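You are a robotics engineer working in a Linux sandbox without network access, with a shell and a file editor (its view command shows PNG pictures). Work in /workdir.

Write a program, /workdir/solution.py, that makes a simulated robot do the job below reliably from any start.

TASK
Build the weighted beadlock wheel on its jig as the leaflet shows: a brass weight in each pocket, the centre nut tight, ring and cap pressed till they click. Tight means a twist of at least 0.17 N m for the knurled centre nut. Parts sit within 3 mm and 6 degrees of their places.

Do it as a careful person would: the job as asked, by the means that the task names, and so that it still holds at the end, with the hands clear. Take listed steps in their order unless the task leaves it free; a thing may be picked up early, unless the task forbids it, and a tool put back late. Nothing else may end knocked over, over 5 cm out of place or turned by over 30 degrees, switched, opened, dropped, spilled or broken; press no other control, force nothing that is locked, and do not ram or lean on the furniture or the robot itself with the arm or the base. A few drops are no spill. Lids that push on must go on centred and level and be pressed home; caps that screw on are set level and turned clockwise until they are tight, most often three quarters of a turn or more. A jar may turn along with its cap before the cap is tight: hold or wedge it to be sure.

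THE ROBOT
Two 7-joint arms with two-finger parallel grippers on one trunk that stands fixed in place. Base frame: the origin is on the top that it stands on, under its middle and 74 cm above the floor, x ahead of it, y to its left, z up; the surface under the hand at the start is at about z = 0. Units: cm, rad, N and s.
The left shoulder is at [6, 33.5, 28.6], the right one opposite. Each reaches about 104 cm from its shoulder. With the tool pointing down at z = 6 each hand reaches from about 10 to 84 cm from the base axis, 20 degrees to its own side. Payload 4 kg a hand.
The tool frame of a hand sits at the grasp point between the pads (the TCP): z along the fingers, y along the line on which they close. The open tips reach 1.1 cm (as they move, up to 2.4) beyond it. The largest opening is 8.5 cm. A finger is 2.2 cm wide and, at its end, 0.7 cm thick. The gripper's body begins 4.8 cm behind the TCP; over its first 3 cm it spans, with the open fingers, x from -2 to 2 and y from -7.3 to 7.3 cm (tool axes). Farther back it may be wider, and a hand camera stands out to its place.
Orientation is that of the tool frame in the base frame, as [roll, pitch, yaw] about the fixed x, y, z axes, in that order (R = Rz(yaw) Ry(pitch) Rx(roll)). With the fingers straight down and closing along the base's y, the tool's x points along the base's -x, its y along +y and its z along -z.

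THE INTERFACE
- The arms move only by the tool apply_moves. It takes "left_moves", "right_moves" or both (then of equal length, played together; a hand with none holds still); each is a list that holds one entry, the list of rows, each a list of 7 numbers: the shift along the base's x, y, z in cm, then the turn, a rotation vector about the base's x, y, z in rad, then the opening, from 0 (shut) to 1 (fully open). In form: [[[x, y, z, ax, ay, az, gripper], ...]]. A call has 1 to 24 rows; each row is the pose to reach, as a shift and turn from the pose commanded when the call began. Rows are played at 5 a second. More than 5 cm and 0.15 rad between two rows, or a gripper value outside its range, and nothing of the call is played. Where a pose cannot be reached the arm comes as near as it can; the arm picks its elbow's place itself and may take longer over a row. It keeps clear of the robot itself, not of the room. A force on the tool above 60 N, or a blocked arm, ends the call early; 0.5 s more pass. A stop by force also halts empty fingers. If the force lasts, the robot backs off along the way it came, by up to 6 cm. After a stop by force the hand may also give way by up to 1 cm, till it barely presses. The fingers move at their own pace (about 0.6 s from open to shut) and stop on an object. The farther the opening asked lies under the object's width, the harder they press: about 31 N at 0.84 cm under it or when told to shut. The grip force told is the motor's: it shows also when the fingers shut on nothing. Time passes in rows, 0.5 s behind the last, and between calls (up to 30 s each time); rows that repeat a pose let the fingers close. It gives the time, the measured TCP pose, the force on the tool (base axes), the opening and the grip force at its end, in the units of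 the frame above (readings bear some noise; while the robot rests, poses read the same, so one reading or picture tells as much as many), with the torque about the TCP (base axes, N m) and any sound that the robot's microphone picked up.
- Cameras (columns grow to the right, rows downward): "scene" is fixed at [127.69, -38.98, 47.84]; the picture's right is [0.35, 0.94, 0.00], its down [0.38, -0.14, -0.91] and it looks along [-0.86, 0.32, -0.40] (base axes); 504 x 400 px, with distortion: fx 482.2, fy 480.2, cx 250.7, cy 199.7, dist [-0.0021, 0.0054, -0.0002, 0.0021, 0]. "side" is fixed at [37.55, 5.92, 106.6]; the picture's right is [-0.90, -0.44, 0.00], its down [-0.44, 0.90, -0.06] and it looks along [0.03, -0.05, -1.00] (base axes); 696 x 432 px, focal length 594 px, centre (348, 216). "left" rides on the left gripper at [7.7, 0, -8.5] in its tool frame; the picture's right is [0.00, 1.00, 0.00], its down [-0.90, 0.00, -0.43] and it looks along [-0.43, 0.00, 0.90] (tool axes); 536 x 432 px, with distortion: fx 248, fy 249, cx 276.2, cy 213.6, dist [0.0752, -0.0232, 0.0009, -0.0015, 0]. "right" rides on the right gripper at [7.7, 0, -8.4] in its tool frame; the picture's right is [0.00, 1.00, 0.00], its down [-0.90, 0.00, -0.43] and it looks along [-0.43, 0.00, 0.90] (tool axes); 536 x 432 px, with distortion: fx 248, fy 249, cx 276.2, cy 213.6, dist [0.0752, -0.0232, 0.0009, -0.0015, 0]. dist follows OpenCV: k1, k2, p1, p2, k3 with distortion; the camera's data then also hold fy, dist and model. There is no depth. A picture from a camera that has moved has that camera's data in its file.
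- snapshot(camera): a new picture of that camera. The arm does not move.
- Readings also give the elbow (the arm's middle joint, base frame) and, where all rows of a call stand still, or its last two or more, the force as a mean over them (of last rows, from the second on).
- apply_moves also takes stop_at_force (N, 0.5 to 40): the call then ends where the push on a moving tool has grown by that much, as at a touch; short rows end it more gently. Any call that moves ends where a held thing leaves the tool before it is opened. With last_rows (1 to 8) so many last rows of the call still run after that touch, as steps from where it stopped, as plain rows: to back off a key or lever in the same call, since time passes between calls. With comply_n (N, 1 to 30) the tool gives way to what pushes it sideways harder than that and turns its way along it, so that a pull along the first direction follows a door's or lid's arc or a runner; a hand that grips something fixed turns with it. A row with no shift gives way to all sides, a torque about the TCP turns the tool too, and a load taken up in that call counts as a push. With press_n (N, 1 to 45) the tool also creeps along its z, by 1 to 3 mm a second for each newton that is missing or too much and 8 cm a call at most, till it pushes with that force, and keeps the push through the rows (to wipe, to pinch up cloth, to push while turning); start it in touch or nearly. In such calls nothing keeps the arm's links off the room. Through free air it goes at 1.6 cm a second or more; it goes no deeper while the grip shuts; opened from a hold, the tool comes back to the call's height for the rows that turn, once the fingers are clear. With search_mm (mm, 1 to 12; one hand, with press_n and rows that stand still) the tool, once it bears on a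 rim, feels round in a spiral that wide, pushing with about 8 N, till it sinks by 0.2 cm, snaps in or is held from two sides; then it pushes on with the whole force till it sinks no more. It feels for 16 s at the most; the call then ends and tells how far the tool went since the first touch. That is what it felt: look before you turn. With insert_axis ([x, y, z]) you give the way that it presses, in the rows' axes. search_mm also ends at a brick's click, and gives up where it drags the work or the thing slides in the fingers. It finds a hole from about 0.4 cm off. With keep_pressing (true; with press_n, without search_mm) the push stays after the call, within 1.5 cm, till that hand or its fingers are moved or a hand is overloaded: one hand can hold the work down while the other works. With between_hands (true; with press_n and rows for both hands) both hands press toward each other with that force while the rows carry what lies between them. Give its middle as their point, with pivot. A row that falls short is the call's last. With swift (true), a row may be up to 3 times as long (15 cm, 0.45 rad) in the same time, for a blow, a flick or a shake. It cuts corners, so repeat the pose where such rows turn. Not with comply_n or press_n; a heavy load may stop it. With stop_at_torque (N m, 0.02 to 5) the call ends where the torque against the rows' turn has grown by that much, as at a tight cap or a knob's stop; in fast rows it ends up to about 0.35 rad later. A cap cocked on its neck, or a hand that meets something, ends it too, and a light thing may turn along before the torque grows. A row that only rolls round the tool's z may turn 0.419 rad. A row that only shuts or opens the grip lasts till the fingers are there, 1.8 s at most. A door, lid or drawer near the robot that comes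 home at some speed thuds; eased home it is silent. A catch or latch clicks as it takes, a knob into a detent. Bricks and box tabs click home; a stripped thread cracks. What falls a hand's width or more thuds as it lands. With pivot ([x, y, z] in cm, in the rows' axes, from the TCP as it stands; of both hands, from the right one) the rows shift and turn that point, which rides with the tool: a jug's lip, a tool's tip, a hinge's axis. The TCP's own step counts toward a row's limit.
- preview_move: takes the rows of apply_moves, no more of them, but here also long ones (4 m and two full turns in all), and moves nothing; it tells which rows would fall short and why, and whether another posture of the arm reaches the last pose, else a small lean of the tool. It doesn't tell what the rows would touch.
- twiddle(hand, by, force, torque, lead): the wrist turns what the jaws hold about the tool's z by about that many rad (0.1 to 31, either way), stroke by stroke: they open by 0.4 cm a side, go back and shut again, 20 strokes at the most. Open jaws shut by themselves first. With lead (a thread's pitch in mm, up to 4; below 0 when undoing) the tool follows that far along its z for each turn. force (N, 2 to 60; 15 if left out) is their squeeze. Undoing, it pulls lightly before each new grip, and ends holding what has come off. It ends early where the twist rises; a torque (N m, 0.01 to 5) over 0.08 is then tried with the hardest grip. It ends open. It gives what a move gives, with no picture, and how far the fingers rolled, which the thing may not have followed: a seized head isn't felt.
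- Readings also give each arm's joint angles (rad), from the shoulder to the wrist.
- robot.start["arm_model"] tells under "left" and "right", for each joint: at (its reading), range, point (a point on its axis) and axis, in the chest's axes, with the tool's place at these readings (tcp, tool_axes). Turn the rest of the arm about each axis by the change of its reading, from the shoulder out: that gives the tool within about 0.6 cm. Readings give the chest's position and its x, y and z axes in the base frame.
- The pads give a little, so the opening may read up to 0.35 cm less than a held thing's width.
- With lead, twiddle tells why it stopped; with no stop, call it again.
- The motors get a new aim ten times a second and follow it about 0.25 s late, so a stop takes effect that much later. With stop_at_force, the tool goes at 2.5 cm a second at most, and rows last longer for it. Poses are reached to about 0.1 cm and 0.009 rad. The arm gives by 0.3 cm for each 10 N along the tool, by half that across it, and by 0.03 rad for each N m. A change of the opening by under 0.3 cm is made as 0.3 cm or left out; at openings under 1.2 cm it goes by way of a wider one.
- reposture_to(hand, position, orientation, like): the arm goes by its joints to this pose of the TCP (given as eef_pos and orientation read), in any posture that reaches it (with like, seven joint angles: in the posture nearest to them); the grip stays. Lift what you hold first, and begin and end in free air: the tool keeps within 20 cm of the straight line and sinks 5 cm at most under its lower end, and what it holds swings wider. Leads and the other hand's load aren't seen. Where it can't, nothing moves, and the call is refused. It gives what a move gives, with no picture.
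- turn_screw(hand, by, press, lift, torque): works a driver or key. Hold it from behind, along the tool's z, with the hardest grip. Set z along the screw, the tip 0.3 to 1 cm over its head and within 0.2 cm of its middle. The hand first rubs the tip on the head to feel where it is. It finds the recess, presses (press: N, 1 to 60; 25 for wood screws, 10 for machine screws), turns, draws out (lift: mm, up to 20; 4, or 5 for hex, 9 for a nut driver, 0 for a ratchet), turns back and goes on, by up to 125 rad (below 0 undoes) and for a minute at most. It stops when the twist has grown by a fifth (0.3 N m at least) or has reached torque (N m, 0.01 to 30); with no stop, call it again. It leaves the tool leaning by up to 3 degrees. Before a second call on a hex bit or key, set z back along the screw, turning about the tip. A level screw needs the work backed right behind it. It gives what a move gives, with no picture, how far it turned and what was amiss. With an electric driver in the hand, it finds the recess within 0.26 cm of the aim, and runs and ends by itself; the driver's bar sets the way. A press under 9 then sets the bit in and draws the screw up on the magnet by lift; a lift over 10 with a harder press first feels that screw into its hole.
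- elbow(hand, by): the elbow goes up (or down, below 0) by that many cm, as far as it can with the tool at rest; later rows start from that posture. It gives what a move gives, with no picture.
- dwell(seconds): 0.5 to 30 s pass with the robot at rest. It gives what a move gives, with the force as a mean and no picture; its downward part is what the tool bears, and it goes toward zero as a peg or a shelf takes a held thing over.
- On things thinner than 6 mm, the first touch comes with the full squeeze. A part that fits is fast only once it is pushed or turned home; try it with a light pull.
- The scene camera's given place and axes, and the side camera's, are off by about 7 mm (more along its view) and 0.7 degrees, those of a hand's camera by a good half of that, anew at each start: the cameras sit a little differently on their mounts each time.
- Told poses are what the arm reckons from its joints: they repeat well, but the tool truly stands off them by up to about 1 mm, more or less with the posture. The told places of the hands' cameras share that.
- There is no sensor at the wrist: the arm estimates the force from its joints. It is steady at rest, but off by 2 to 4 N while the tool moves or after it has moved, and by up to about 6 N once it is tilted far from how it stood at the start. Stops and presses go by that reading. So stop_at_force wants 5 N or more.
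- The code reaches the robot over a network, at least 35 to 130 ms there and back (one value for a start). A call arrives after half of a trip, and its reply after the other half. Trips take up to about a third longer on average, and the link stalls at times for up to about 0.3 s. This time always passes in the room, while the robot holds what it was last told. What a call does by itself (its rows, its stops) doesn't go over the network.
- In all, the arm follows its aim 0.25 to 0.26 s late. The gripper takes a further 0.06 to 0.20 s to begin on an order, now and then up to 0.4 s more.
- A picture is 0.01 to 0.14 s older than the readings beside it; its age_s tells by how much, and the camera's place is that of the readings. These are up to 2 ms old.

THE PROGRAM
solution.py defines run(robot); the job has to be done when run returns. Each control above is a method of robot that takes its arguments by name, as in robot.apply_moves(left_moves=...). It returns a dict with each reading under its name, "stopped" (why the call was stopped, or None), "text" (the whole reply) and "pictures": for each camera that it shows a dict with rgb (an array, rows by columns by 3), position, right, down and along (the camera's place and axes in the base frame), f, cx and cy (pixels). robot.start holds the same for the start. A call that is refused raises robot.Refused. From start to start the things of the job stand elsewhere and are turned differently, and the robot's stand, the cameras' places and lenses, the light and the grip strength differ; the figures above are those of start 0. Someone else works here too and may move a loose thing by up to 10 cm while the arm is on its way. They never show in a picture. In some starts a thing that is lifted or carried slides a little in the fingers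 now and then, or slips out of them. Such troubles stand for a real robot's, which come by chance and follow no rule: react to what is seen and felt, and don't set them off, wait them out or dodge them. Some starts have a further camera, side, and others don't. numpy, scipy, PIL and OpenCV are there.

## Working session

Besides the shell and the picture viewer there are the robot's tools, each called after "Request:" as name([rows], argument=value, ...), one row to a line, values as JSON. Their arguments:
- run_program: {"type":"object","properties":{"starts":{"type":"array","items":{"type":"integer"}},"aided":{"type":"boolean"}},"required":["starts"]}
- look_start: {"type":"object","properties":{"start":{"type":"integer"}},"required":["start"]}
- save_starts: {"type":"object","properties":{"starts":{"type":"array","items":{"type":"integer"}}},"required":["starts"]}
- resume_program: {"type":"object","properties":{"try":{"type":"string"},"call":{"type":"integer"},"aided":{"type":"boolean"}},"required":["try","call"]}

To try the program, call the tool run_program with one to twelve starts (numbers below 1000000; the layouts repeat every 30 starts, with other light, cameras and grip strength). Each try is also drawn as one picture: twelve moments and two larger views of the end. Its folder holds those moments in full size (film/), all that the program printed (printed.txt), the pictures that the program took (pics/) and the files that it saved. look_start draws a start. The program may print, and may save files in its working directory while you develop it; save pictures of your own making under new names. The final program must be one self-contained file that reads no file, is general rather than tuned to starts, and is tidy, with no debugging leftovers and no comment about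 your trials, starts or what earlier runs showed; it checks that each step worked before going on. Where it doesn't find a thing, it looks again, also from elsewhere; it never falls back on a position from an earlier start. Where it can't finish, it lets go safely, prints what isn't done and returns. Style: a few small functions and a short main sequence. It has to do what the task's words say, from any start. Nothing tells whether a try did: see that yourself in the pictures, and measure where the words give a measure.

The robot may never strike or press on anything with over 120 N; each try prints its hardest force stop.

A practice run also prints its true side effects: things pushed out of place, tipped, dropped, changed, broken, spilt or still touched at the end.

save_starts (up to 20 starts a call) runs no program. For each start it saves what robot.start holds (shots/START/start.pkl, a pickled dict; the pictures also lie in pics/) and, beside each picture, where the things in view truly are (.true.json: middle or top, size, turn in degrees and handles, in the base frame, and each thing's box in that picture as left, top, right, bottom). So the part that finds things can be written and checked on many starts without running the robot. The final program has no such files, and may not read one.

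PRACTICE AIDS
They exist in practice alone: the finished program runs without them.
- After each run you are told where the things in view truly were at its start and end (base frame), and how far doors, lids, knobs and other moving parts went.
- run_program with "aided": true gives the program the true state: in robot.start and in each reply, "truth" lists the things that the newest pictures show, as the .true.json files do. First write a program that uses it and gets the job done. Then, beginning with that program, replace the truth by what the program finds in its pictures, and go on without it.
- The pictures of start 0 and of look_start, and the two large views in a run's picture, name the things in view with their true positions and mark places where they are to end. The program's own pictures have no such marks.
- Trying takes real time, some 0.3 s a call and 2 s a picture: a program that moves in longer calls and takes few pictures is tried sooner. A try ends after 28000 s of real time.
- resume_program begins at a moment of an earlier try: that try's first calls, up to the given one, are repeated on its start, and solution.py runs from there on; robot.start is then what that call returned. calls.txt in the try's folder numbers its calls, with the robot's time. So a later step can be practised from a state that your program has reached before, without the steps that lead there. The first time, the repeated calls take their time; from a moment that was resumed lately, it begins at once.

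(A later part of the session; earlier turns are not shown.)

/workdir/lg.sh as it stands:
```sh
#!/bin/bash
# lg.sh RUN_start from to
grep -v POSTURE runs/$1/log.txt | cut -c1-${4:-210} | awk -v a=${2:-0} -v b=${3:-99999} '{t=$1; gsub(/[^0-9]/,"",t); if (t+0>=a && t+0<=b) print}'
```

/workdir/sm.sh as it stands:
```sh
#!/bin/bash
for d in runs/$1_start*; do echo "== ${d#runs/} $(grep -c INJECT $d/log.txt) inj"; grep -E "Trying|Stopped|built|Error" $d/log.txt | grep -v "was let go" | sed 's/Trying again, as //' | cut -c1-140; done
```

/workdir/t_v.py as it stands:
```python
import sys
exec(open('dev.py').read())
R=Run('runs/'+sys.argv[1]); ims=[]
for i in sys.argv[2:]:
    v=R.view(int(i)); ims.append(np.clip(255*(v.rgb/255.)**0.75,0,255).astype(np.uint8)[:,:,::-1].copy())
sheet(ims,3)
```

Request:
run_program(starts=[300,301,302,303,304,305,306,307,308,309,310,311])

```text
start 300: the program ran to its end; ended at 1063 s after 558 calls; force stops 0; side effects: none; picture: runs/041_start300/film.png
truly, at the start (base frame, cm): hex hub middle [52.6, 4.6, 3.9], turned -30.0 degrees; brass disc middle [65.4, -4.1, 0.4], turned -108.0 degrees; inner rim middle [32.1, -28.4, 0.9], turned 116.0 degrees; trail tyre middle [22.0, 17.3, 1.9], turned 94.0 degrees; retaining plate middle [50.5, -19.6, 0.6], turned 31.0 degrees; spoked outer rim middle [56.8, -4.8, 0.6], turned 74.0 degrees; brass weight middle [33.1, -18.5, 1.1], turned 110.0 degrees; brass weight middle [22.1, 0.6, 1.1], turned 46.0 degrees; brass weight middle [40.6, 5.1, 1.1], turned 126.0 degrees; brass weight middle [37.1, -12.2, 1.1], turned 152.0 degrees; brass weight middle [9.4, -0.5, 1.1], turned -153.0 degrees; brass weight middle [48.1, -3.6, 1.9], turned -44.0 degrees; beadlock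 ring middle [68.4, 7.5, 2.5], turned -6.0 degrees; knurled centre nut middle [64.4, -10.4, 0.8], turned -125.0 degrees; hub cap middle [84.7, 5.8, 0.6], turned -149.0 degrees; leaflet middle [55.8, 25.5, 13.3], turned -6.0 degrees
truly, at the end (base frame, cm): hex hub middle [45.0, -4.5, 6.1], turned -2.0 degrees; brass disc middle [45.0, -4.5, 3.6], turned -103.0 degrees; inner rim middle [45.0, -4.5, 4.9], turned 138.0 degrees; trail tyre middle [45.0, -4.5, 6.3], turned 150.0 degrees; retaining plate middle [45.0, -4.5, 7.1], turned 47.0 degrees; spoked outer rim middle [45.0, -4.5, 8.4], turned 62.0 degrees; brass weight middle [46.5, -4.1, 5.5], turned 97.0 degrees; brass weight middle [43.5, -5.0, 5.5], turned 9.0 degrees; brass weight middle [44.7, -6.0, 5.5], turned -22.0 degrees; brass weight middle [43.9, -3.5, 5.5], turned -98.0 degrees; brass weight middle [46.1, -5.5, 5.5], turned 168.0 degrees; brass weight middle [45.3, -3.1, 5.5], turned 22.0 degrees; beadlock ring middle [45.0, -4.5, 8.9], turned -55.0 degrees; knurled centre nut middle [45.0, -4.5, 9.7], turned -134.0 degrees; hub cap middle [45.0, -4.5, 10.7], turned -37.0 degrees; leaflet middle [55.8, 25.5, 13.3], turned -6.0 degrees

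start 301: the program ran to its end; ended at 975 s after 506 calls; force stops 0; side effects: none; picture: runs/041_start301/film.png
truly, at the start (base frame, cm): hex hub middle [27.4, -23.0, 3.9], turned 37.0 degrees; brass disc middle [21.8, -9.6, 0.4], turned 115.0 degrees; inner rim middle [38.3, -21.7, 0.9], turned 73.0 degrees; trail tyre middle [46.9, 19.4, 1.9], turned 101.0 degrees; retaining plate middle [31.2, 21.7, 0.6], turned 92.0 degrees; spoked outer rim middle [26.7, -54.8, 0.6], turned 178.0 degrees; brass weight middle [26.1, 17.3, 1.1], turned 63.0 degrees; brass weight middle [11.2, 2.7, 1.1], turned -51.0 degrees; brass weight middle [35.6, -6.9, 1.1], turned -157.0 degrees; brass weight middle [41.1, -4.0, 1.1], turned -11.0 degrees; brass weight middle [43.9, -7.5, 1.1], turned -147.0 degrees; brass weight middle [43.8, -29.3, 1.1], turned 31.0 degrees; beadlock ring middle [35.1, -40.5, 2.5], turned -78.0 degrees; knurled centre nut middle [22.5, -24.1, 0.8], turned -131.0 degrees; hub cap middle [19.4, -42.4, 0.6], turned -81.0 degrees; ring rest middle [34.2, -36.4, 1.1], turned -78.0 degrees
truly, at the end (base frame, cm): hex hub middle [30.5, -15.0, 6.1], turned 89.0 degrees; brass disc middle [30.5, -15.1, 3.7], turned 117.0 degrees; inner rim middle [30.5, -15.0, 4.9], turned 86.0 degrees; trail tyre middle [30.5, -15.0, 6.3], turned 51.0 degrees; retaining plate middle [30.5, -15.0, 7.1], turned 48.0 degrees; spoked outer rim middle [30.5, -14.9, 8.4], turned -106.0 degrees; brass weight middle [29.1, -15.7, 5.5], turned -55.0 degrees; brass weight middle [30.6, -13.5, 5.5], turned -109.0 degrees; brass weight middle [29.2, -14.1, 5.5], turned 89.0 degrees; brass weight middle [31.9, -14.3, 5.5], turned -165.0 degrees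; brass weight middle [31.7, -15.9, 5.5], turned -5.0 degrees; beadlock ring middle [30.5, -14.9, 8.9], turned 41.0 degrees; knurled centre nut middle [30.5, -15.0, 9.7], turned -129.0 degrees; hub cap middle [30.5, -15.0, 10.7], turned -89.0 degrees; ring rest middle [34.2, -36.4, 1.1], turned -78.0 degrees

start 302: the program ran to its end; ended at 1114 s after 586 calls; force stops 0; side effects: none; picture: runs/041_start302/film.png
truly, at the start (base frame, cm): hex hub middle [43.3, 19.2, 3.9], turned -107.0 degrees; brass disc middle [15.3, -3.5, 0.4], turned -25.0 degrees; inner rim middle [14.2, 23.9, 0.9], turned 101.0 degrees; trail tyre middle [43.9, 34.3, 1.9], turned -71.0 degrees; retaining plate middle [35.8, 8.3, 0.6], turned 79.0 degrees; spoked outer rim middle [15.6, -20.7, 0.6], turned 0.0 degrees; brass weight middle [41.3, 7.7, 1.1], turned -10.0 degrees; brass weight middle [16.2, 4.5, 1.1], turned -65.0 degrees; brass weight middle [16.8, 10.0, 1.1], turned -96.0 degrees; brass weight middle [27.6, -9.7, 1.1], turned 81.0 degrees; brass weight middle [35.4, 15.8, 1.1], turned 33.0 degrees; brass weight middle [28.0, 40.6, 1.1], turned 48.0 degrees; beadlock ring middle [37.1, -15.4, 2.5], turned -86.0 degrees; knurled centre nut middle [30.0, 1.1, 0.8], turned 12.0 degrees; hub cap middle [25.6, -32.1, 0.6], turned -66.0 degrees; leaflet middle [57.4, 2.2, 13.3], turned -94.0 degrees
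truly, at the end (base frame, cm): hex hub middle [25.5, 5.0, 6.1], turned -96.0 degrees; brass disc middle [25.5, 5.0, 3.6], turned -22.0 degrees; inner rim middle [25.5, 5.0, 4.9], turned 153.0 degrees; trail tyre middle [25.5, 5.1, 6.3], turned -136.0 degrees; retaining plate middle [25.5, 5.1, 7.1], turned 81.0 degrees; spoked outer rim middle [25.5, 5.0, 8.4], turned 17.0 degrees; brass weight middle [25.6, 3.5, 5.5], turned -142.0 degrees; brass weight middle [24.2, 4.2, 5.5], turned -113.0 degrees; brass weight middle [25.4, 6.5, 5.5], turned -76.0 degrees; brass weight middle [24.2, 5.7, 5.5], turned -173.0 degrees; brass weight middle [26.8, 5.9, 5.5], turned 85.0 degrees; brass weight middle [26.9, 4.3, 5.5], turned 6.0 degrees; beadlock ring middle [25.5, 5.0, 8.9], turned -75.0 degrees; knurled centre nut middle [25.5, 5.0, 9.7], turned 66.0 degrees; hub cap middle [25.5, 5.0, 10.7], turned -6.0 degrees

start 303: the program ran to its end; ended at 1193 s after 575 calls; force stops 0; side effects: none; picture: runs/041_start303/film.png
truly, at the start (base frame, cm): hex hub middle [26.8, -32.2, 3.9], turned 161.0 degrees; brass disc middle [20.4, -14.8, 0.4], turned -96.0 degrees; inner rim middle [31.8, 9.4, 0.9], turned -26.0 degrees; trail tyre middle [28.2, 33.1, 1.9], turned 55.0 degrees; retaining plate middle [4.3, 23.7, 0.6], turned -138.0 degrees; spoked outer rim middle [31.1, -26.0, 0.6], turned 85.0 degrees; brass weight middle [22.6, 1.1, 1.9], turned -61.0 degrees; brass weight middle [8.6, 14.0, 1.1], turned -159.0 degrees; brass weight middle [10.5, -8.7, 1.1], turned -105.0 degrees; brass weight middle [13.7, -4.6, 1.1], turned -52.0 degrees; brass weight middle [6.9, 5.5, 1.1], turned -146.0 degrees; brass weight middle [13.6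, 7.9, 1.1], turned -82.0 degrees; beadlock ring middle [33.3, -16.0, 2.5], turned -91.0 degrees; knurled centre nut middle [17.3, -21.4, 0.8], turned -81.0 degrees; hub cap middle [26.3, -8.4, 0.6], turned -152.0 degrees; leaflet middle [50.2, -3.2, 13.3], turned -96.0 degrees
truly, at the end (base frame, cm): hex hub middle [20.5, 0.0, 6.1], turned 147.0 degrees; brass disc middle [20.5, 0.0, 3.6], turned -93.0 degrees; inner rim middle [20.5, 0.0, 4.9], turned -53.0 degrees; trail tyre middle [20.5, -0.1, 6.3], turned 53.0 degrees; retaining plate middle [20.5, 0.0, 7.1], turned 52.0 degrees; spoked outer rim middle [20.5, 0.0, 8.4], turned 164.0 degrees; beadlock ring middle [20.5, 0.0, 8.9], turned -31.0 degrees; knurled centre nut middle [20.5, 0.0, 9.7], turned -134.0 degrees; hub cap middle [20.5, 0.0, 10.7], turned -154.0 degrees

start 304: the program ran to its end; ended at 1183 s after 575 calls; force stops 0; side effects: none; picture: runs/041_start304/film.png
truly, at the start (base frame, cm): hex hub middle [31.4, -3.2, 4.7], turned 86.0 degrees; brass disc middle [28.4, -25.6, 0.4], turned 73.0 degrees; inner rim middle [20.6, -8.4, 0.9], turned -152.0 degrees; trail tyre middle [39.0, 37.2, 1.9], turned 101.0 degrees; retaining plate middle [15.9, 18.7, 0.6], turned 97.0 degrees; spoked outer rim middle [20.3, 1.7, 0.6], turned 163.0 degrees; brass weight middle [40.3, -8.3, 1.1], turned -99.0 degrees; brass weight middle [34.7, 8.0, 1.1], turned 78.0 degrees; brass weight middle [17.7, 34.0, 1.1], turned 85.0 degrees; brass weight middle [7.0, 13.0, 1.1], turned -68.0 degrees; brass weight middle [46.2, 18.6, 1.1], turned -99.0 degrees; brass weight middle [45.7, 3.0, 1.1], turned -29.0 degrees; beadlock ring middle [40.3, -24.3, 2.5], turned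 -95.0 degrees; knurled centre nut middle [21.5, -25.5, 0.8], turned -16.0 degrees; hub cap middle [38.9, 3.0, 0.6], turned 54.0 degrees; weight block middle [29.2, 16.0, 0.6], turned -90.0 degrees
truly, at the end (base frame, cm): hex hub middle [30.5, 0.0, 6.1], turned 26.0 degrees; brass disc middle [30.5, 0.0, 3.6], turned 80.0 degrees; inner rim middle [30.5, 0.0, 4.9], turned -146.0 degrees; trail tyre middle [30.5, 0.0, 6.3], turned 20.0 degrees; retaining plate middle [30.5, 0.0, 7.1], turned 63.0 degrees; spoked outer rim middle [30.5, 0.0, 8.4], turned -103.0 degrees; brass weight middle [31.8, 0.8, 5.5], turned -96.0 degrees; brass weight middle [29.2, 0.6, 5.5], turned 177.0 degrees; brass weight middle [32.0, -0.7, 5.5], turned -15.0 degrees; brass weight middle [30.6, -1.6, 5.5], turned 118.0 degrees; brass weight middle [29.3, -0.9, 5.5], turned 157.0 degrees; brass weight middle [30.4, 1.5, 5.5], turned 14.0 degrees; beadlock ring middle [30.5, 0.0, 8.9], turned -139.0 degrees; knurled centre nut middle [30.5, 0.0, 9.7], turned -31.0 degrees; hub cap middle [30.5, 0.0, 10.7], turned -1.0 degrees

start 305: the program ran to its end; ended at 1115 s after 607 calls; force stops 0; side effects: none; picture: runs/041_start305/film.png
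truly, at the start (base frame, cm): hex hub middle [44.0, -2.9, 3.9], turned 5.0 degrees; brass disc middle [38.3, -8.6, 0.4], turned 85.0 degrees; inner rim middle [17.2, 14.6, 0.9], turned -58.0 degrees; trail tyre middle [41.4, 26.2, 1.9], turned -86.0 degrees; retaining plate middle [45.8, 4.0, 0.6], turned -123.0 degrees; spoked outer rim middle [18.7, -7.4, 0.6], turned 109.0 degrees; brass weight middle [33.9, 2.6, 1.1], turned 25.0 degrees; brass weight middle [16.3, 21.0, 1.1], turned 128.0 degrees; brass weight middle [46.6, 10.2, 1.1], turned 27.0 degrees; brass weight middle [30.0, -7.2, 1.9], turned -10.0 degrees; brass weight middle [29.0, -14.1, 1.1], turned -64.0 degrees; brass weight middle [49.7, 15.6, 1.1], turned -11.0 degrees; beadlock ring middle [38.0, -30.4, 2.5], turned -86.0 degrees; knurled centre nut middle [44.7, -8.9, 0.8], turned 133.0 degrees; hub cap middle [19.1, -14.8, 0.6], turned -83.0 degrees; ring rest middle [37.8, -26.2, 1.1], turned -86.0 degrees
truly, at the end (base frame, cm): hex hub middle [30.5, -5.0, 6.1], turned 25.0 degrees; brass disc middle [30.5, -5.0, 3.6], turned 120.0 degrees; inner rim middle [30.5, -5.0, 4.9], turned -89.0 degrees; trail tyre middle [30.6, -5.0, 6.3], turned -139.0 degrees; retaining plate middle [30.6, -5.0, 7.1], turned -122.0 degrees; spoked outer rim middle [30.5, -5.0, 8.4], turned 83.0 degrees; brass weight middle [30.5, -3.5, 5.5], turned 57.0 degrees; brass weight middle [30.6, -6.5, 5.5], turned -33.0 degrees; brass weight middle [29.2, -4.3, 5.5], turned 139.0 degrees; brass weight middle [31.9, -4.2, 5.5], turned -48.0 degrees; brass weight middle [31.9, -5.8, 5.5], turned -131.0 degrees; brass weight middle [29.2, -5.8, 5.5], turned -2.0 degrees; beadlock ring middle [30.5, -5.0,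 8.9], turned -129.0 degrees; knurled centre nut middle [30.5, -5.0, 9.7], turned 128.0 degrees; hub cap middle [30.5, -5.0, 10.7], turned -67.0 degrees

start 306: the program ran to its end; ended at 1168 s after 612 calls; force stops 0; side effects: none; picture: runs/041_start306/film.png
truly, at the start (base frame, cm): hex hub middle [32.9, -3.4, 3.9], turned -108.0 degrees; brass disc middle [22.1, -47.2, 0.4], turned 30.0 degrees; inner rim middle [14.2, -8.9, 0.9], turned 141.0 degrees; trail tyre middle [37.0, 24.6, 1.9], turned -135.0 degrees; retaining plate middle [36.2, -10.5, 0.6], turned -60.0 degrees; spoked outer rim middle [4.2, -13.8, 0.6], turned 31.0 degrees; brass weight middle [26.4, -7.4, 1.9], turned 170.0 degrees; brass weight middle [15.7, 0.3, 1.1], turned -22.0 degrees; brass weight middle [33.4, 9.1, 1.1], turned 3.0 degrees; brass weight middle [26.4, -13.2, 1.9], turned 111.0 degrees; brass weight middle [16.1, -15.8, 1.1], turned -134.0 degrees; brass weight middle [10.6, 6.0, 1.1], turned 115.0 degrees; beadlock ring middle [27.7, -31.1, 2.5], turned -105.0 degrees; knurled centre nut middle [36.3, -49.8, 0.8], turned -24.0 degrees; hub cap middle [37.5, -27.8, 0.6], turned -16.0 degrees; leaflet middle [56.4, -18.0, 13.3], turned -83.0 degrees
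truly, at the end (base frame, cm): hex hub middle [25.5, -10.0, 6.1], turned -92.0 degrees; brass disc middle [25.5, -10.0, 3.6], turned 76.0 degrees; inner rim middle [25.5, -10.0, 4.9], turned 147.0 degrees; trail tyre middle [25.5, -10.0, 6.3], turned 166.0 degrees; retaining plate middle [25.5, -10.0, 7.1], turned -60.0 degrees; spoked outer rim middle [25.4, -9.9, 8.4], turned 50.0 degrees; brass weight middle [26.8, -9.3, 5.5], turned -118.0 degrees; brass weight middle [25.5, -8.5, 5.5], turned -59.0 degrees; brass weight middle [26.8, -10.8, 5.5], turned 9.0 degrees; brass weight middle [24.1, -10.7, 5.5], turned 38.0 degrees; brass weight middle [24.2, -9.1, 5.5], turned 91.0 degrees; brass weight middle [25.4, -11.5, 5.5], turned -43.0 degrees; beadlock ring middle [25.4, -9.9, 8.9], turned -107.0 degrees; knurled centre nut middle [25.5, -10.0, 9.7], turned 29.0 degrees; hub cap middle [25.5, -10.0, 10.7], turned 28.0 degrees

start 307: the program ran to its end; ended at 1145 s after 617 calls; force stops 0; side effects: none; picture: runs/041_start307/film.png
truly, at the start (base frame, cm): hex hub middle [11.8, 3.2, 3.9], turned -8.0 degrees; brass disc middle [21.3, -42.0, 0.4], turned 51.0 degrees; inner rim middle [32.4, -1.7, 0.9], turned 135.0 degrees; trail tyre middle [31.1, 21.2, 1.9], turned -88.0 degrees; retaining plate middle [32.8, 11.2, 0.6], turned 11.0 degrees; spoked outer rim middle [8.5, -20.1, 0.6], turned 11.0 degrees; brass weight middle [24.5, 31.9, 1.1], turned 172.0 degrees; brass weight middle [20.6, 35.1, 1.1], turned -166.0 degrees; brass weight middle [7.1, 8.9, 1.1], turned -73.0 degrees; brass weight middle [35.0, -19.0, 1.1], turned 47.0 degrees; brass weight middle [11.7, -2.7, 1.1], turned -126.0 degrees; brass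 weight middle [7.2, 1.5, 1.1], turned 134.0 degrees; beadlock ring middle [29.4, -24.3, 2.5], turned -92.0 degrees; knurled centre nut middle [18.0, -30.9, 0.8], turned 124.0 degrees; hub cap middle [34.9, -36.7, 0.6], turned 154.0 degrees; leaflet middle [51.1, -0.8, 13.3], turned -94.0 degrees
truly, at the end (base frame, cm): hex hub middle [20.5, -5.0, 6.1], turned 27.0 degrees; brass disc middle [20.5, -5.1, 3.6], turned 51.0 degrees; inner rim middle [20.5, -5.0, 4.9], turned 115.0 degrees; trail tyre middle [20.4, -5.1, 6.3], turned -134.0 degrees; retaining plate middle [20.5, -5.0, 7.1], turned 0.0 degrees; spoked outer rim middle [20.5, -5.1, 8.4], turned -17.0 degrees; brass weight middle [19.8, -3.6, 5.5], turned 172.0 degrees; brass weight middle [22.0, -5.2, 5.5], turned 79.0 degrees; brass weight middle [19.6, -6.3, 5.5], turned -114.0 degrees; brass weight middle [21.3, -3.8, 5.5], turned 66.0 degrees; brass weight middle [18.9, -4.9, 5.5], turned 30.0 degrees; beadlock ring middle [20.5, -5.1, 8.9], turned -75.0 degrees; knurled centre nut middle [20.5, -5.0, 9.7], turned 34.0 degrees; hub cap middle [20.5, -5.0, 10.7], turned -136.0 degrees

start 308: the program ran to its end; ended at 1197 s after 610 calls; force stops 0; side effects: none; picture: runs/041_start308/film.png
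truly, at the start (base frame, cm): hex hub middle [51.6, -23.8, 3.9], turned -70.0 degrees; brass disc middle [10.1, -20.4, 0.4], turned 51.0 degrees; inner rim middle [35.0, 46.1, 0.9], turned -71.0 degrees; trail tyre middle [41.9, 30.5, 1.9], turned -87.0 degrees; retaining plate middle [17.6, 41.0, 0.6], turned 40.0 degrees; spoked outer rim middle [26.2, 2.7, 0.6], turned -153.0 degrees; brass weight middle [24.7, 44.5, 1.1], turned 66.0 degrees; brass weight middle [39.9, 2.4, 1.1], turned -12.0 degrees; brass weight middle [32.7, 27.6, 1.1], turned -114.0 degrees; brass weight middle [34.9, -1.1, 1.1], turned -173.0 degrees; brass weight middle [23.9, 24.3, 1.1], turned -147.0 degrees; brass weight middle [33.0, 20.9, 1.1], turned 91.0 degrees; beadlock ring middle [40.1, -16.4, 2.5], turned -81.0 degrees; knurled centre nut middle [26.4, -12.3, 0.8], turned 160.0 degrees; hub cap middle [47.4, -13.6, 0.6], turned 32.0 degrees; ring rest middle [39.4, -12.3, 1.1], turned -81.0 degrees
truly, at the end (base frame, cm): hex hub middle [30.5, 10.0, 6.1], turned 28.0 degrees; brass disc middle [30.5, 10.0, 3.6], turned 76.0 degrees; inner rim middle [30.5, 10.0, 4.9], turned -140.0 degrees; trail tyre middle [30.5, 10.0, 6.3], turned -127.0 degrees; retaining plate middle [30.5, 10.0, 7.1], turned -71.0 degrees; spoked outer rim middle [30.5, 10.0, 8.4], turned -91.0 degrees; brass weight middle [31.9, 9.5, 5.5], turned -76.0 degrees; brass weight middle [30.2, 11.6, 5.5], turned 43.0 degrees; brass weight middle [29.3, 9.1, 5.5], turned 118.0 degrees; brass weight middle [31.7, 11.0, 5.5], turned -175.0 degrees; brass weight middle [30.7, 8.5, 5.5], turned 110.0 degrees; brass weight middle [29.0, 10.6, 5.5], turned 103.0 degrees; beadlock ring middle [30.5, 10.0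, 8.9], turned -56.0 degrees; knurled centre nut middle [30.5, 10.0, 9.7], turned 156.0 degrees; hub cap middle [30.5, 10.0, 10.7], turned 35.0 degrees

start 309: the program ran to its end; ended at 1215 s after 655 calls; force stops 0; side effects: none; picture: runs/041_start309/film.png
truly, at the start (base frame, cm): hex hub middle [18.1, -30.0, 3.9], turned -135.0 degrees; brass disc middle [17.7, -4.3, 0.4], turned 90.0 degrees; inner rim middle [43.9, 1.6, 0.9], turned 58.0 degrees; trail tyre middle [28.6, 30.9, 1.9], turned 17.0 degrees; retaining plate middle [25.0, 5.3, 0.6], turned 60.0 degrees; spoked outer rim middle [30.0, -32.4, 0.6], turned -99.0 degrees; brass weight middle [43.4, 24.8, 1.1], turned 147.0 degrees; brass weight middle [43.6, -8.1, 1.1], turned -130.0 degrees; brass weight middle [26.2, -11.2, 1.1], turned -10.0 degrees; brass weight middle [17.6, -2.4, 1.8], turned 41.0 degrees; brass weight middle [19.4, 10.7, 1.1], turned -134.0 degrees; brass weight middle [31.2, -26.5, 1.1], turned 23.0 degrees; beadlock ring middle [33.4, -17.6, 2.5], turned -103.0 degrees; knurled centre nut middle [49.4, -24.3, 0.8], turned -65.0 degrees; hub cap middle [27.3, -5.4, 0.6], turned 88.0 degrees; ring rest middle [34.3, -13.5, 1.1], turned -103.0 degrees
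truly, at the end (base frame, cm): hex hub middle [30.5, 0.0, 6.1], turned -151.0 degrees; brass disc middle [30.5, 0.0, 3.6], turned 106.0 degrees; inner rim middle [30.5, 0.0, 4.9], turned 42.0 degrees; trail tyre middle [30.5, 0.0, 6.3], turned 18.0 degrees; retaining plate middle [30.5, -0.1, 7.1], turned 81.0 degrees; spoked outer rim middle [30.5, 0.0, 8.4], turned -86.0 degrees; brass weight middle [32.0, -0.5, 5.5], turned 146.0 degrees; brass weight middle [29.4, -1.0, 5.5], turned 143.0 degrees; brass weight middle [30.8, -1.5, 5.5], turned -22.0 degrees; brass weight middle [29.1, 0.5, 5.5], turned -78.0 degrees; brass weight middle [31.6, 1.0, 5.5], turned -174.0 degrees; brass weight middle [30.2, 1.5, 5.5], turned 113.0 degrees; beadlock ring middle [30.5, 0.0, 8.9], turned -126.0 degrees; knurled centre nut middle [30.5, 0.0, 9.7], turned -46.0 degrees; hub cap middle [30.5, 0.0, 10.7], turned 155.0 degrees

start 310: the program ran to its end; ended at 952 s after 502 calls; force stops 0; side effects: none; picture: runs/041_start310/film.png
truly, at the start (base frame, cm): hex hub middle [39.4, 12.0, 3.9], turned -141.0 degrees; brass disc middle [45.3, -27.6, 0.4], turned -147.0 degrees; inner rim middle [40.8, 2.1, 0.9], turned -16.0 degrees; trail tyre middle [14.1, 14.9, 1.9], turned 66.0 degrees; retaining plate middle [16.1, -9.0, 0.6], turned -153.0 degrees; spoked outer rim middle [61.7, -0.7, 0.6], turned 76.0 degrees; brass weight middle [18.0, -2.3, 1.1], turned -150.0 degrees; brass weight middle [47.6, -13.9, 1.1], turned -22.0 degrees; brass weight middle [38.9, -19.4, 1.1], turned -122.0 degrees; brass weight middle [48.7, -7.1, 1.9], turned -5.0 degrees; brass weight middle [24.1, 4.6, 1.1], turned -154.0 degrees; brass weight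 middle [26.4, -14.4, 1.1], turned 67.0 degrees; beadlock ring middle [66.4, 9.6, 2.5], turned 7.0 degrees; knurled centre nut middle [62.1, -7.2, 0.8], turned 157.0 degrees; hub cap middle [68.6, -23.8, 0.6], turned 45.0 degrees; leaflet middle [52.8, 27.3, 13.3], turned 1.0 degrees
truly, at the end (base frame, cm): hex hub middle [45.0, -4.5, 6.1], turned -125.0 degrees; brass disc middle [45.0, -4.5, 3.6], turned -127.0 degrees; inner rim middle [45.0, -4.5, 4.9], turned -88.0 degrees; trail tyre middle [45.0, -4.5, 6.3], turned 17.0 degrees; retaining plate middle [45.0, -4.5, 7.1], turned -127.0 degrees; spoked outer rim middle [45.0, -4.5, 8.4], turned 68.0 degrees; brass weight middle [43.6, -3.8, 5.5], turned -61.0 degrees; brass weight middle [45.0, -3.0, 5.5], turned 47.0 degrees; brass weight middle [46.4, -5.2, 5.5], turned -173.0 degrees; brass weight middle [43.7, -5.3, 5.5], turned 40.0 degrees; brass weight middle [46.3, -3.7, 5.5], turned 64.0 degrees; beadlock ring middle [45.0, -4.5, 8.9], turned -44.0 degrees; knurled centre nut middle [45.0, -4.5, 9.7], turned 118.0 degrees; hub cap middle [45.0, -4.5, 10.7], turned 73.0 degrees; leaflet middle [52.8, 27.3, 13.3], turned 1.0 degrees

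start 311: the program ran to its end; ended at 1066 s after 553 calls; force stops 0; side effects: none; picture: runs/041_start311/film.png
truly, at the start (base frame, cm): hex hub middle [18.2, -21.4, 3.9], turned -145.0 degrees; brass disc middle [39.8, -29.9, 0.4], turned 175.0 degrees; inner rim middle [41.2, 14.4, 0.9], turned -135.0 degrees; trail tyre middle [44.8, 30.4, 1.9], turned 6.0 degrees; retaining plate middle [20.1, 13.6, 0.6], turned -158.0 degrees; spoked outer rim middle [41.1, -0.4, 0.6], turned 162.0 degrees; brass weight middle [47.3, -2.4, 1.1], turned 6.0 degrees; brass weight middle [14.7, 2.2, 1.1], turned 179.0 degrees; brass weight middle [21.8, -6.8, 1.1], turned 28.0 degrees; brass weight middle [53.0, 16.7, 1.1], turned -8.0 degrees; brass weight middle [31.8, 6.1, 0.5], turned 168.0 degrees; brass weight middle [43.5, 21.7, 1.1], turned 83.0 degrees; beadlock ring middle [39.0, -21.2, 2.5], turned -90.0 degrees; knurled centre nut middle [23.5, -29.0, 0.8], turned -48.0 degrees; hub cap middle [20.9, -15.8, 0.6], turned -18.0 degrees; leaflet middle [61.4, -7.7, 13.3], turned -92.0 degrees
truly, at the end (base frame, cm): hex hub middle [30.5, 0.0, 6.1], turned -95.0 degrees; brass disc middle [30.5, 0.0, 3.6], turned -147.0 degrees; inner rim middle [30.5, 0.0, 4.9], turned -147.0 degrees; trail tyre middle [30.5, 0.1, 6.3], turned -50.0 degrees; retaining plate middle [30.5, 0.0, 7.1], turned 174.0 degrees; spoked outer rim middle [30.5, 0.0, 8.4], turned 137.0 degrees; brass weight middle [31.8, 0.8, 5.5], turned -1.0 degrees; brass weight middle [29.2, -0.8, 5.5], turned 66.0 degrees; brass weight middle [31.9, -0.6, 5.5], turned -61.0 degrees; brass weight middle [29.1, 0.8, 5.5], turned 51.0 degrees; brass weight middle [30.6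, -1.5, 5.5], turned -167.0 degrees; brass weight middle [30.4, 1.6, 5.5], turned 15.0 degrees; beadlock ring middle [30.5, 0.0, 8.9], turned -131.0 degrees; knurled centre nut middle [30.5, 0.0, 9.7], turned -69.0 degrees; hub cap middle [30.5, 0.0, 10.7], turned 2.0 degrees
```

```bash
cd /workdir; rm -rf src_041; cp -r src src_041; ./sm.sh 041; for d in runs/041_*; do echo -n "${d#runs/} "; grep "pockets phase" $d/log.txt | tail -1 | sed 's/.*filled//; s/true.*//' | tr '\n' ' '; grep -c snap $d/log.txt| tr '\n' ' '; grep -o "twist at the wrist.*" $d/log.txt | cut -c1-75 | tail -1; done; grep -l "leant\|blocked\|thud\|crack" runs/041*/log.txt; grep twiddle runs/041_start300/log.txt | tail -2
```

```text
== 041_start300 0 inj
[390s c248 v71] the weight has slid in the fingers.
[1059s c557 v133] The wheel is built.
== 041_start301 0 inj
[970s c505 v118] The wheel is built.
== 041_start302 0 inj
[1108s c584 v132] The wheel is built.
== 041_start303 0 inj
[220s c115 v41] the hub has slid in the fingers.
[1186s c573 v127] The wheel is built.
== 041_start304 0 inj
[1177s c573 v138] The wheel is built.
== 041_start305 0 inj
[506s c334 v83] something was in the way of the weight.
[784s c514 v120] the nut has slid in the fingers.
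[816s c535 v125] the nut has slid in the fingers.
[1109s c605 v135] The wheel is built.
== 041_start306 0 inj
[807s c513 v122] the nut slipped out of the fingers.
[1163s c611 v148] The wheel is built.
== 041_start307 0 inj
[1139s c615 v138] The wheel is built.
== 041_start308 0 inj
[1064s c544 v126] the fingers missed the cap.
[1192s c609 v147] The wheel is built.
== 041_start309 0 inj
[652s c423 v93] the weight did not go down to its seat.
[1209s c653 v133] The wheel is built.
== 041_start310 0 inj
[949s c501 v120] The wheel is built.
== 041_start311 0 inj
[1060s c551 v128] The wheel is built.
041_start300  [1 1 1 1 1 1]  2 twist at the wrist rose to the torque asked for'] 
041_start301  [1 1 1 1 1 1]  2 twist at the wrist rose to the torque asked for'] 
041_start302  [1 1 1 1 1 1]  2 twist at the wrist rose to the torque asked for'] 
041_start303  [1 1 1 1 1 1]  2 twist at the wrist rose to the torque asked for'] 
041_start304  [1 1 1 1 1 1]  2 twist at the wrist rose to the torque asked for'] 
041_start305  [1 1 1 1 1 1]  2 twist at the wrist rose to the torque asked for'] 
041_start306  [1 1 1 1 1 1]  2 twist at the wrist rose to the torque asked for'] 
041_start307  [1 1 1 1 1 1]  2 twist at the wrist rose to the torque asked for'] 
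041_start308  [1 1 1 1 1 1]  2 twist at the wrist rose to the torque asked for'] 
041_start309  [1 1 1 1 1 1]  2 twist at the wrist rose to the torque asked for'] 
041_start310  [1 1 1 1 1 1]  2 twist at the wrist rose to the torque asked for'] 
041_start311  [1 1 1 1 1 1]  2 twist at the wrist rose to the torque asked for'] 
[962s c506 v124]     ~ twiddle r {'by': 12.5, 'lead': 1.25, 'force': 15, 'torque': 0.25} [45.0, -4.56, 11.75] F [1.3, 1.2, 1.0] ['fingers rolled: 0.716', 'strokes: 3', 'stopped: the twist at the wrist rose to the torque asked for'] 
[979s c509 v124]     ~ twiddle r {'by': 12.5, 'lead': 1.25, 'force': 15, 'torque': 0.29} [45.07, -4.56, 11.77] F [2.3, 1.4, 0.9] ['fingers rolled: 0.855', 'strokes: 2', 'stopped: the twist at the wrist rose to the torque asked for'] 
```

View /workdir/runs/041_start303/film.png

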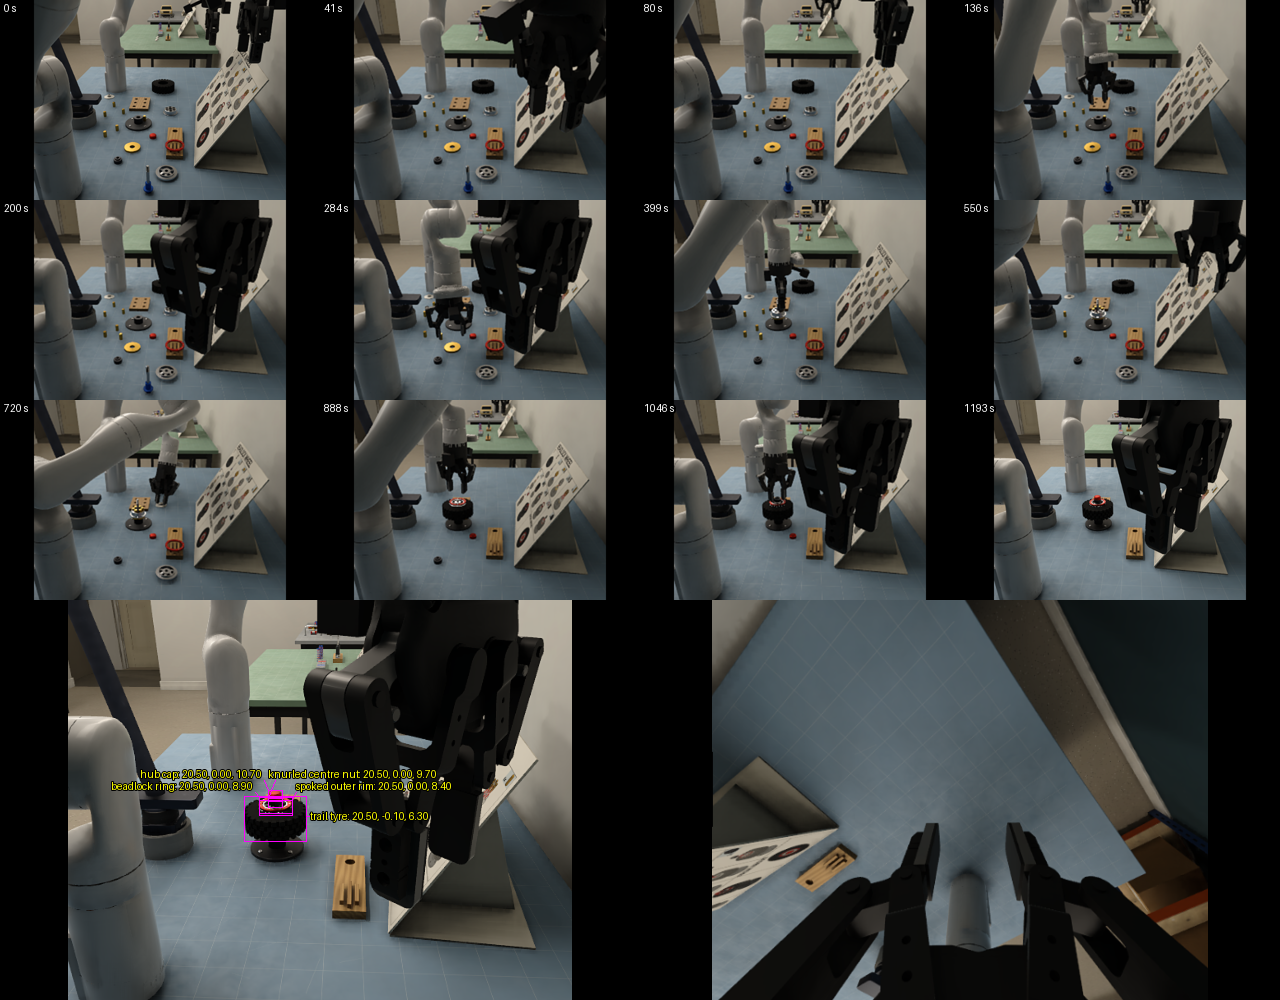

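```bash
cd /workdir; ./lg.sh 041_start305 485 545 170; grep "cal " runs/041_start305/log.txt; echo; ./lg.sh 041_start309 570 700 150 | grep -v "== " | awk 'NR<16||NR>44'; echo; ./lg.sh 041_start308 1040 1066 170
```

```text
[488s c319 v80]   inspect weight[49.79 15.62] -> weight[49.74 15.57  0.  ] q0.45 
[497s c328 v82]   sight -0.03 q0.45  o1.09
[499s c329 v82]   picked right rel0.0 tilt0 off0 gap1.1 o1.09 load weight[-0.04  0.    3.83] ax[-0. -0. -1.] q0.00
[502s c331 v83]   sight -0.03 q0.33  o1.09
[504s c332 v83]     ~  r  [29.33, -5.7, 11.14] F [-0.7, 3.1, 0.4] ['row 7: F'] 
[505s c333 v83]     ~  r  [29.39, -5.86, 11.17] F [0.5, 3.0, -0.3] ['row 2: F'] 
[506s c334 v83]     ~  r  [29.34, -5.81, 11.17] F [-0.4, 0.7, -1.1] ['row 2: F'] 
[506s c334 v83] Trying again, as something was in the way of the weight.
[515s c338 v83]     ~  r  [23.98, -11.96, 3.82] F [-0.4, 2.0, 0.4] ['row 12: F'] 
[518s c340 v83]   put down weight[ 24. -12.   0.] q0.00
[518s c340 v83] == weight
[524s c344 v85]   inspect weight[ 24. -12.] -> weight[ 24.06 -11.87   0.  ] q0.53 
[535s c352 v87]   sight -0.09 q0.37  o1.09
[536s c353 v87]   picked right rel0.4 tilt0 off0 gap1.1 o1.09 load weight[-0.03 -0.    3.79] ax[ 0.  0. -1.] q0.00
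[538s c355 v88]   sight 0.03 q0.33  o1.09
[545s c360 v88]     ~  r  [29.35, -5.93, 9.02] F [1.9, 1.2, 1.4] ['row 6: F'] 
[545s c360 v88]   lower [ 0.01 -0.01 -0.12]
[119s c59 v24] cal left [-0.14  0.16  0.06  0.39 -0.46  0.01] [30.52 -5.09  0.  ]
[151s c78 v32] cal right [ 0.16 -0.17 -0.08  0.17  0.17  0.26] [30.59 -5.04  0.  ]

[570s c352 v92]   picked left rel0.0 tilt0 off0 gap1.1 o1.06 load weight[ 0.   -0.01  3.84] ax[ 0.    0.01 -1.  ] q0.00
[572s c354 v93]   sight -0.03 q0.45  o1.06
[578s c359 v93]     ~  l  [30.77, -1.57, 9.64] F [0.5, 0.3, 1.5] ['row 5: F'] 
[580s c361 v93]     ~  l  [30.79, -1.57, 9.57] F [-0.4, 1.1, 0.2] ['row 4: F'] 
[583s c363 v93]     ~  l  [30.88, -1.5, 9.63] F [0.7, 1.4, -1.5] ['row 4: F'] 
[585s c365 v93]     ~  l  [30.61, -1.46, 9.62] F [-0.3, 0.1, 0.5] ['row 5: F'] 
[587s c367 v93]     ~  l  [30.87, -1.63, 9.61] F [-0.4, 0.8, 1.1] ['row 5: F'] 
[590s c369 v93]     ~  l  [30.7, -1.36, 9.65] F [-1.0, 1.0, 0.4] ['row 4: F'] 
[592s c371 v93]     ~  l  [30.76, -1.66, 9.63] F [0.0, 0.5, 1.1] ['row 5: F'] 
[594s c373 v93]     ~  l  [30.84, -1.46, 9.61] F [0.1, 1.2, -1.0] ['row 4: F'] 
[596s c375 v93]     ~  l  [30.63, -1.55, 9.64] F [0.2, 1.3, 0.2] ['row 5: F'] 
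[599s c377 v93]     ~  l  [31.06, -1.62, 9.64] F [-1.1, 0.9, 1.0] ['row 4: F'] 
[601s c379 v93]     ~  l  [30.58, -1.28, 9.64] F [-0.9, 1.0, 0.5] ['row 4: F'] 
[603s c381 v93]     ~  l  [30.71, -1.74, 9.65] F [-0.5, 0.6, 2.0] ['row 5: F'] 
[606s c383 v93]     ~  l  [30.99, -1.38, 9.65] F [-0.1, 0.1, 0.9] ['row 5: F'] 
[696s c454 v98]     ~  l  [30.87, -1.53, 9.63] F [-0.8, -0.2, 0.9] ['row 4: F'] 
[698s c456 v98]     ~  l  [30.63, -1.41, 9.63] F [0.2, 1.0, 1.1] ['row 4: F'] 
[700s c458 v98]     ~  l  [30.86, -1.63, 9.65] F [-0.8, -0.1, -0.2] ['row 4: F'] 

[1064s c544 v126] Trying again, as the fingers missed the cap.
```

```bash
cd /workdir; grep -v " ~ " runs/041_start309/log.txt | cut -c1-150 | awk '/pockets|lower|Trying|slid/' | head -22;  ./lg.sh 041_start309 690 730 150 | tail -14; ./lg.sh 041_start308 1015 1070 170; grep -E "pockets|lower|Trying" runs/041_start305/log.txt | cut -c1-100 | head -18;  python t_v.py 041_start309 89 93 98 99 100 101; cp pics/a.png pics/b.png;  python t_v.py 041_start305 78 82 83 87 88 89
```

```text
[309s c169 v52]   lower [-0.    0.    0.01]
[345s c192 v57]   lower [ 0.01 -0.03 -0.01]
[350s c197 v58]   pockets phase -15.0 filled [0 0 0 0 0 0] true []
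[381s c220 v63]   lower [-0.   -0.07 -0.13]
[385s c224 v64]   pockets phase -15.0 filled [1 0 0 0 0 0] true []
[435s c256 v69]   lower [-0.09  0.13 -0.08]
[439s c260 v70]   pockets phase -14.0 filled [1 1 0 0 0 0] true []
[471s c282 v75]   lower [-0.06 -0.08 -0.11]
[476s c286 v76]   pockets phase -15.0 filled [1 1 1 0 0 0] true []
[516s c309 v81]   lower [ 0.05  0.09 -0.1 ]
[520s c313 v82]   pockets phase -17.5 filled [1 1 1 1 0 0] true []
[548s c334 v87]   lower [ 0.02 -0.02 -0.14]
[552s c338 v88]   pockets phase -17.0 filled [1 1 1 1 1 0] true []
[652s c423 v93] Trying again, as the weight did not go down to its seat.
[707s c464 v98]   lower [ 0.1   0.08 -0.05]
[711s c468 v99]   pockets phase -16.0 filled [1 1 1 1 1 1] true []
[742s c489 v104]   lower [-0.01 -0.03  0.  ]
[783s c514 v109]   lower [-0.02 -0.02 -0.01]
[842s c540 v114]   lower [ 0.03 -0.03  0.12]
[880s c563 v119]   lower [-0.03  0.02  0.02]
[921s c591 v124]   lower [0.01 0.02 0.02]
[691s c450 v98]     ~  l  [30.78, -1.53, 9.64] F [-0.2, 0.2, 2.6] ['row 5: F'] 
[694s c452 v98]     ~  l  [30.77, -1.57, 9.6] F [-0.6, 0.4, 1.7] ['row 4: F'] 
[696s c454 v98]     ~  l  [30.87, -1.53, 9.63] F [-0.8, -0.2, 0.9] ['row 4: F'] 
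[698s c456 v98]     ~  l  [30.63, -1.41, 9.63] F [0.2, 1.0, 1.1] ['row 4: F'] 
[700s c458 v98]     ~  l  [30.86, -1.63, 9.65] F [-0.8, -0.1, -0.2] ['row 4: F'] 
[703s c460 v98]     ~  l  [30.69, -1.4, 9.64] F [0.2, 0.5, 1.2] ['row 5: F'] 
[705s c462 v98]     ~  l  [30.78, -1.62, 9.64] F [0.6, 0.9, 2.3] ['row 5: F'] 
[707s c464 v98]   lower [ 0.1   0.08 -0.05]
[711s c468 v99]   pockets phase -16.0 filled [1 1 1 1 1 1] true []
[711s c468 v99] == plate
[718s c472 v101]   inspect plate[24.92  5.3 ] -> plate[24.85  5.35  0.  ] q0.65 
[730s c481 v103]   sight -0.09 q0.28  o1.56
[1025s c525 v123]     ~ twiddle l {'by': 12.5, 'lead': 1.25, 'force': 15, 'torque': 0.29} [30.54, 9.88, 11.54] F [-1.4, -0.4, -1.0] ['fingers rolled: 0.663', 'strokes: 2'
[1027s c527 v123] == cap
[1035s c531 v125]   inspect cap[ 47.5 -13.5] -> cap[ 47.42 -13.75   1.2 ] ax[ 0.  0. -1.] q0.49 
[1064s c544 v126] Trying again, as the fingers missed the cap.
[258s c143 v46]   lower [-0.03 -0.   -0.02]
[309s c178 v53]   lower [-0.07  0.05  0.04]
[315s c183 v54]   pockets phase -27.0 filled [0 0 0 0 0 0] true []
[364s c222 v59]   lower [-0.12  0.14 -0.02]
[369s c226 v60]   pockets phase -26.0 filled [1 0 0 0 0 0] true []
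[391s c243 v65]   lower [-0.04  0.04 -0.1 ]
[395s c247 v66]   pockets phase -26.0 filled [1 1 0 0 0 0] true []
[443s c286 v71]   lower [-0.16  0.12 -0.02]
[448s c290 v72]   pockets phase -25.0 filled [1 1 1 0 0 0] true []
[476s c311 v77]   lower [-0.   -0.01 -0.15]
[480s c315 v78]   pockets phase -25.0 filled [1 1 1 1 0 0] true []
[506s c334 v83] Trying again, as something was in the way of the weight.
[545s c360 v88]   lower [ 0.01 -0.01 -0.12]
[549s c364 v89]   pockets phase -25.0 filled [1 1 1 1 1 0] true []
[587s c387 v94]   lower [ 0.04  0.06 -0.08]
[591s c391 v95]   pockets phase -24.5 filled [1 1 1 1 1 1] true []
[622s c412 v100]   lower [-0.03 -0.    0.  ]
[669s c438 v105]   lower [0.08 0.02 0.  ]
```

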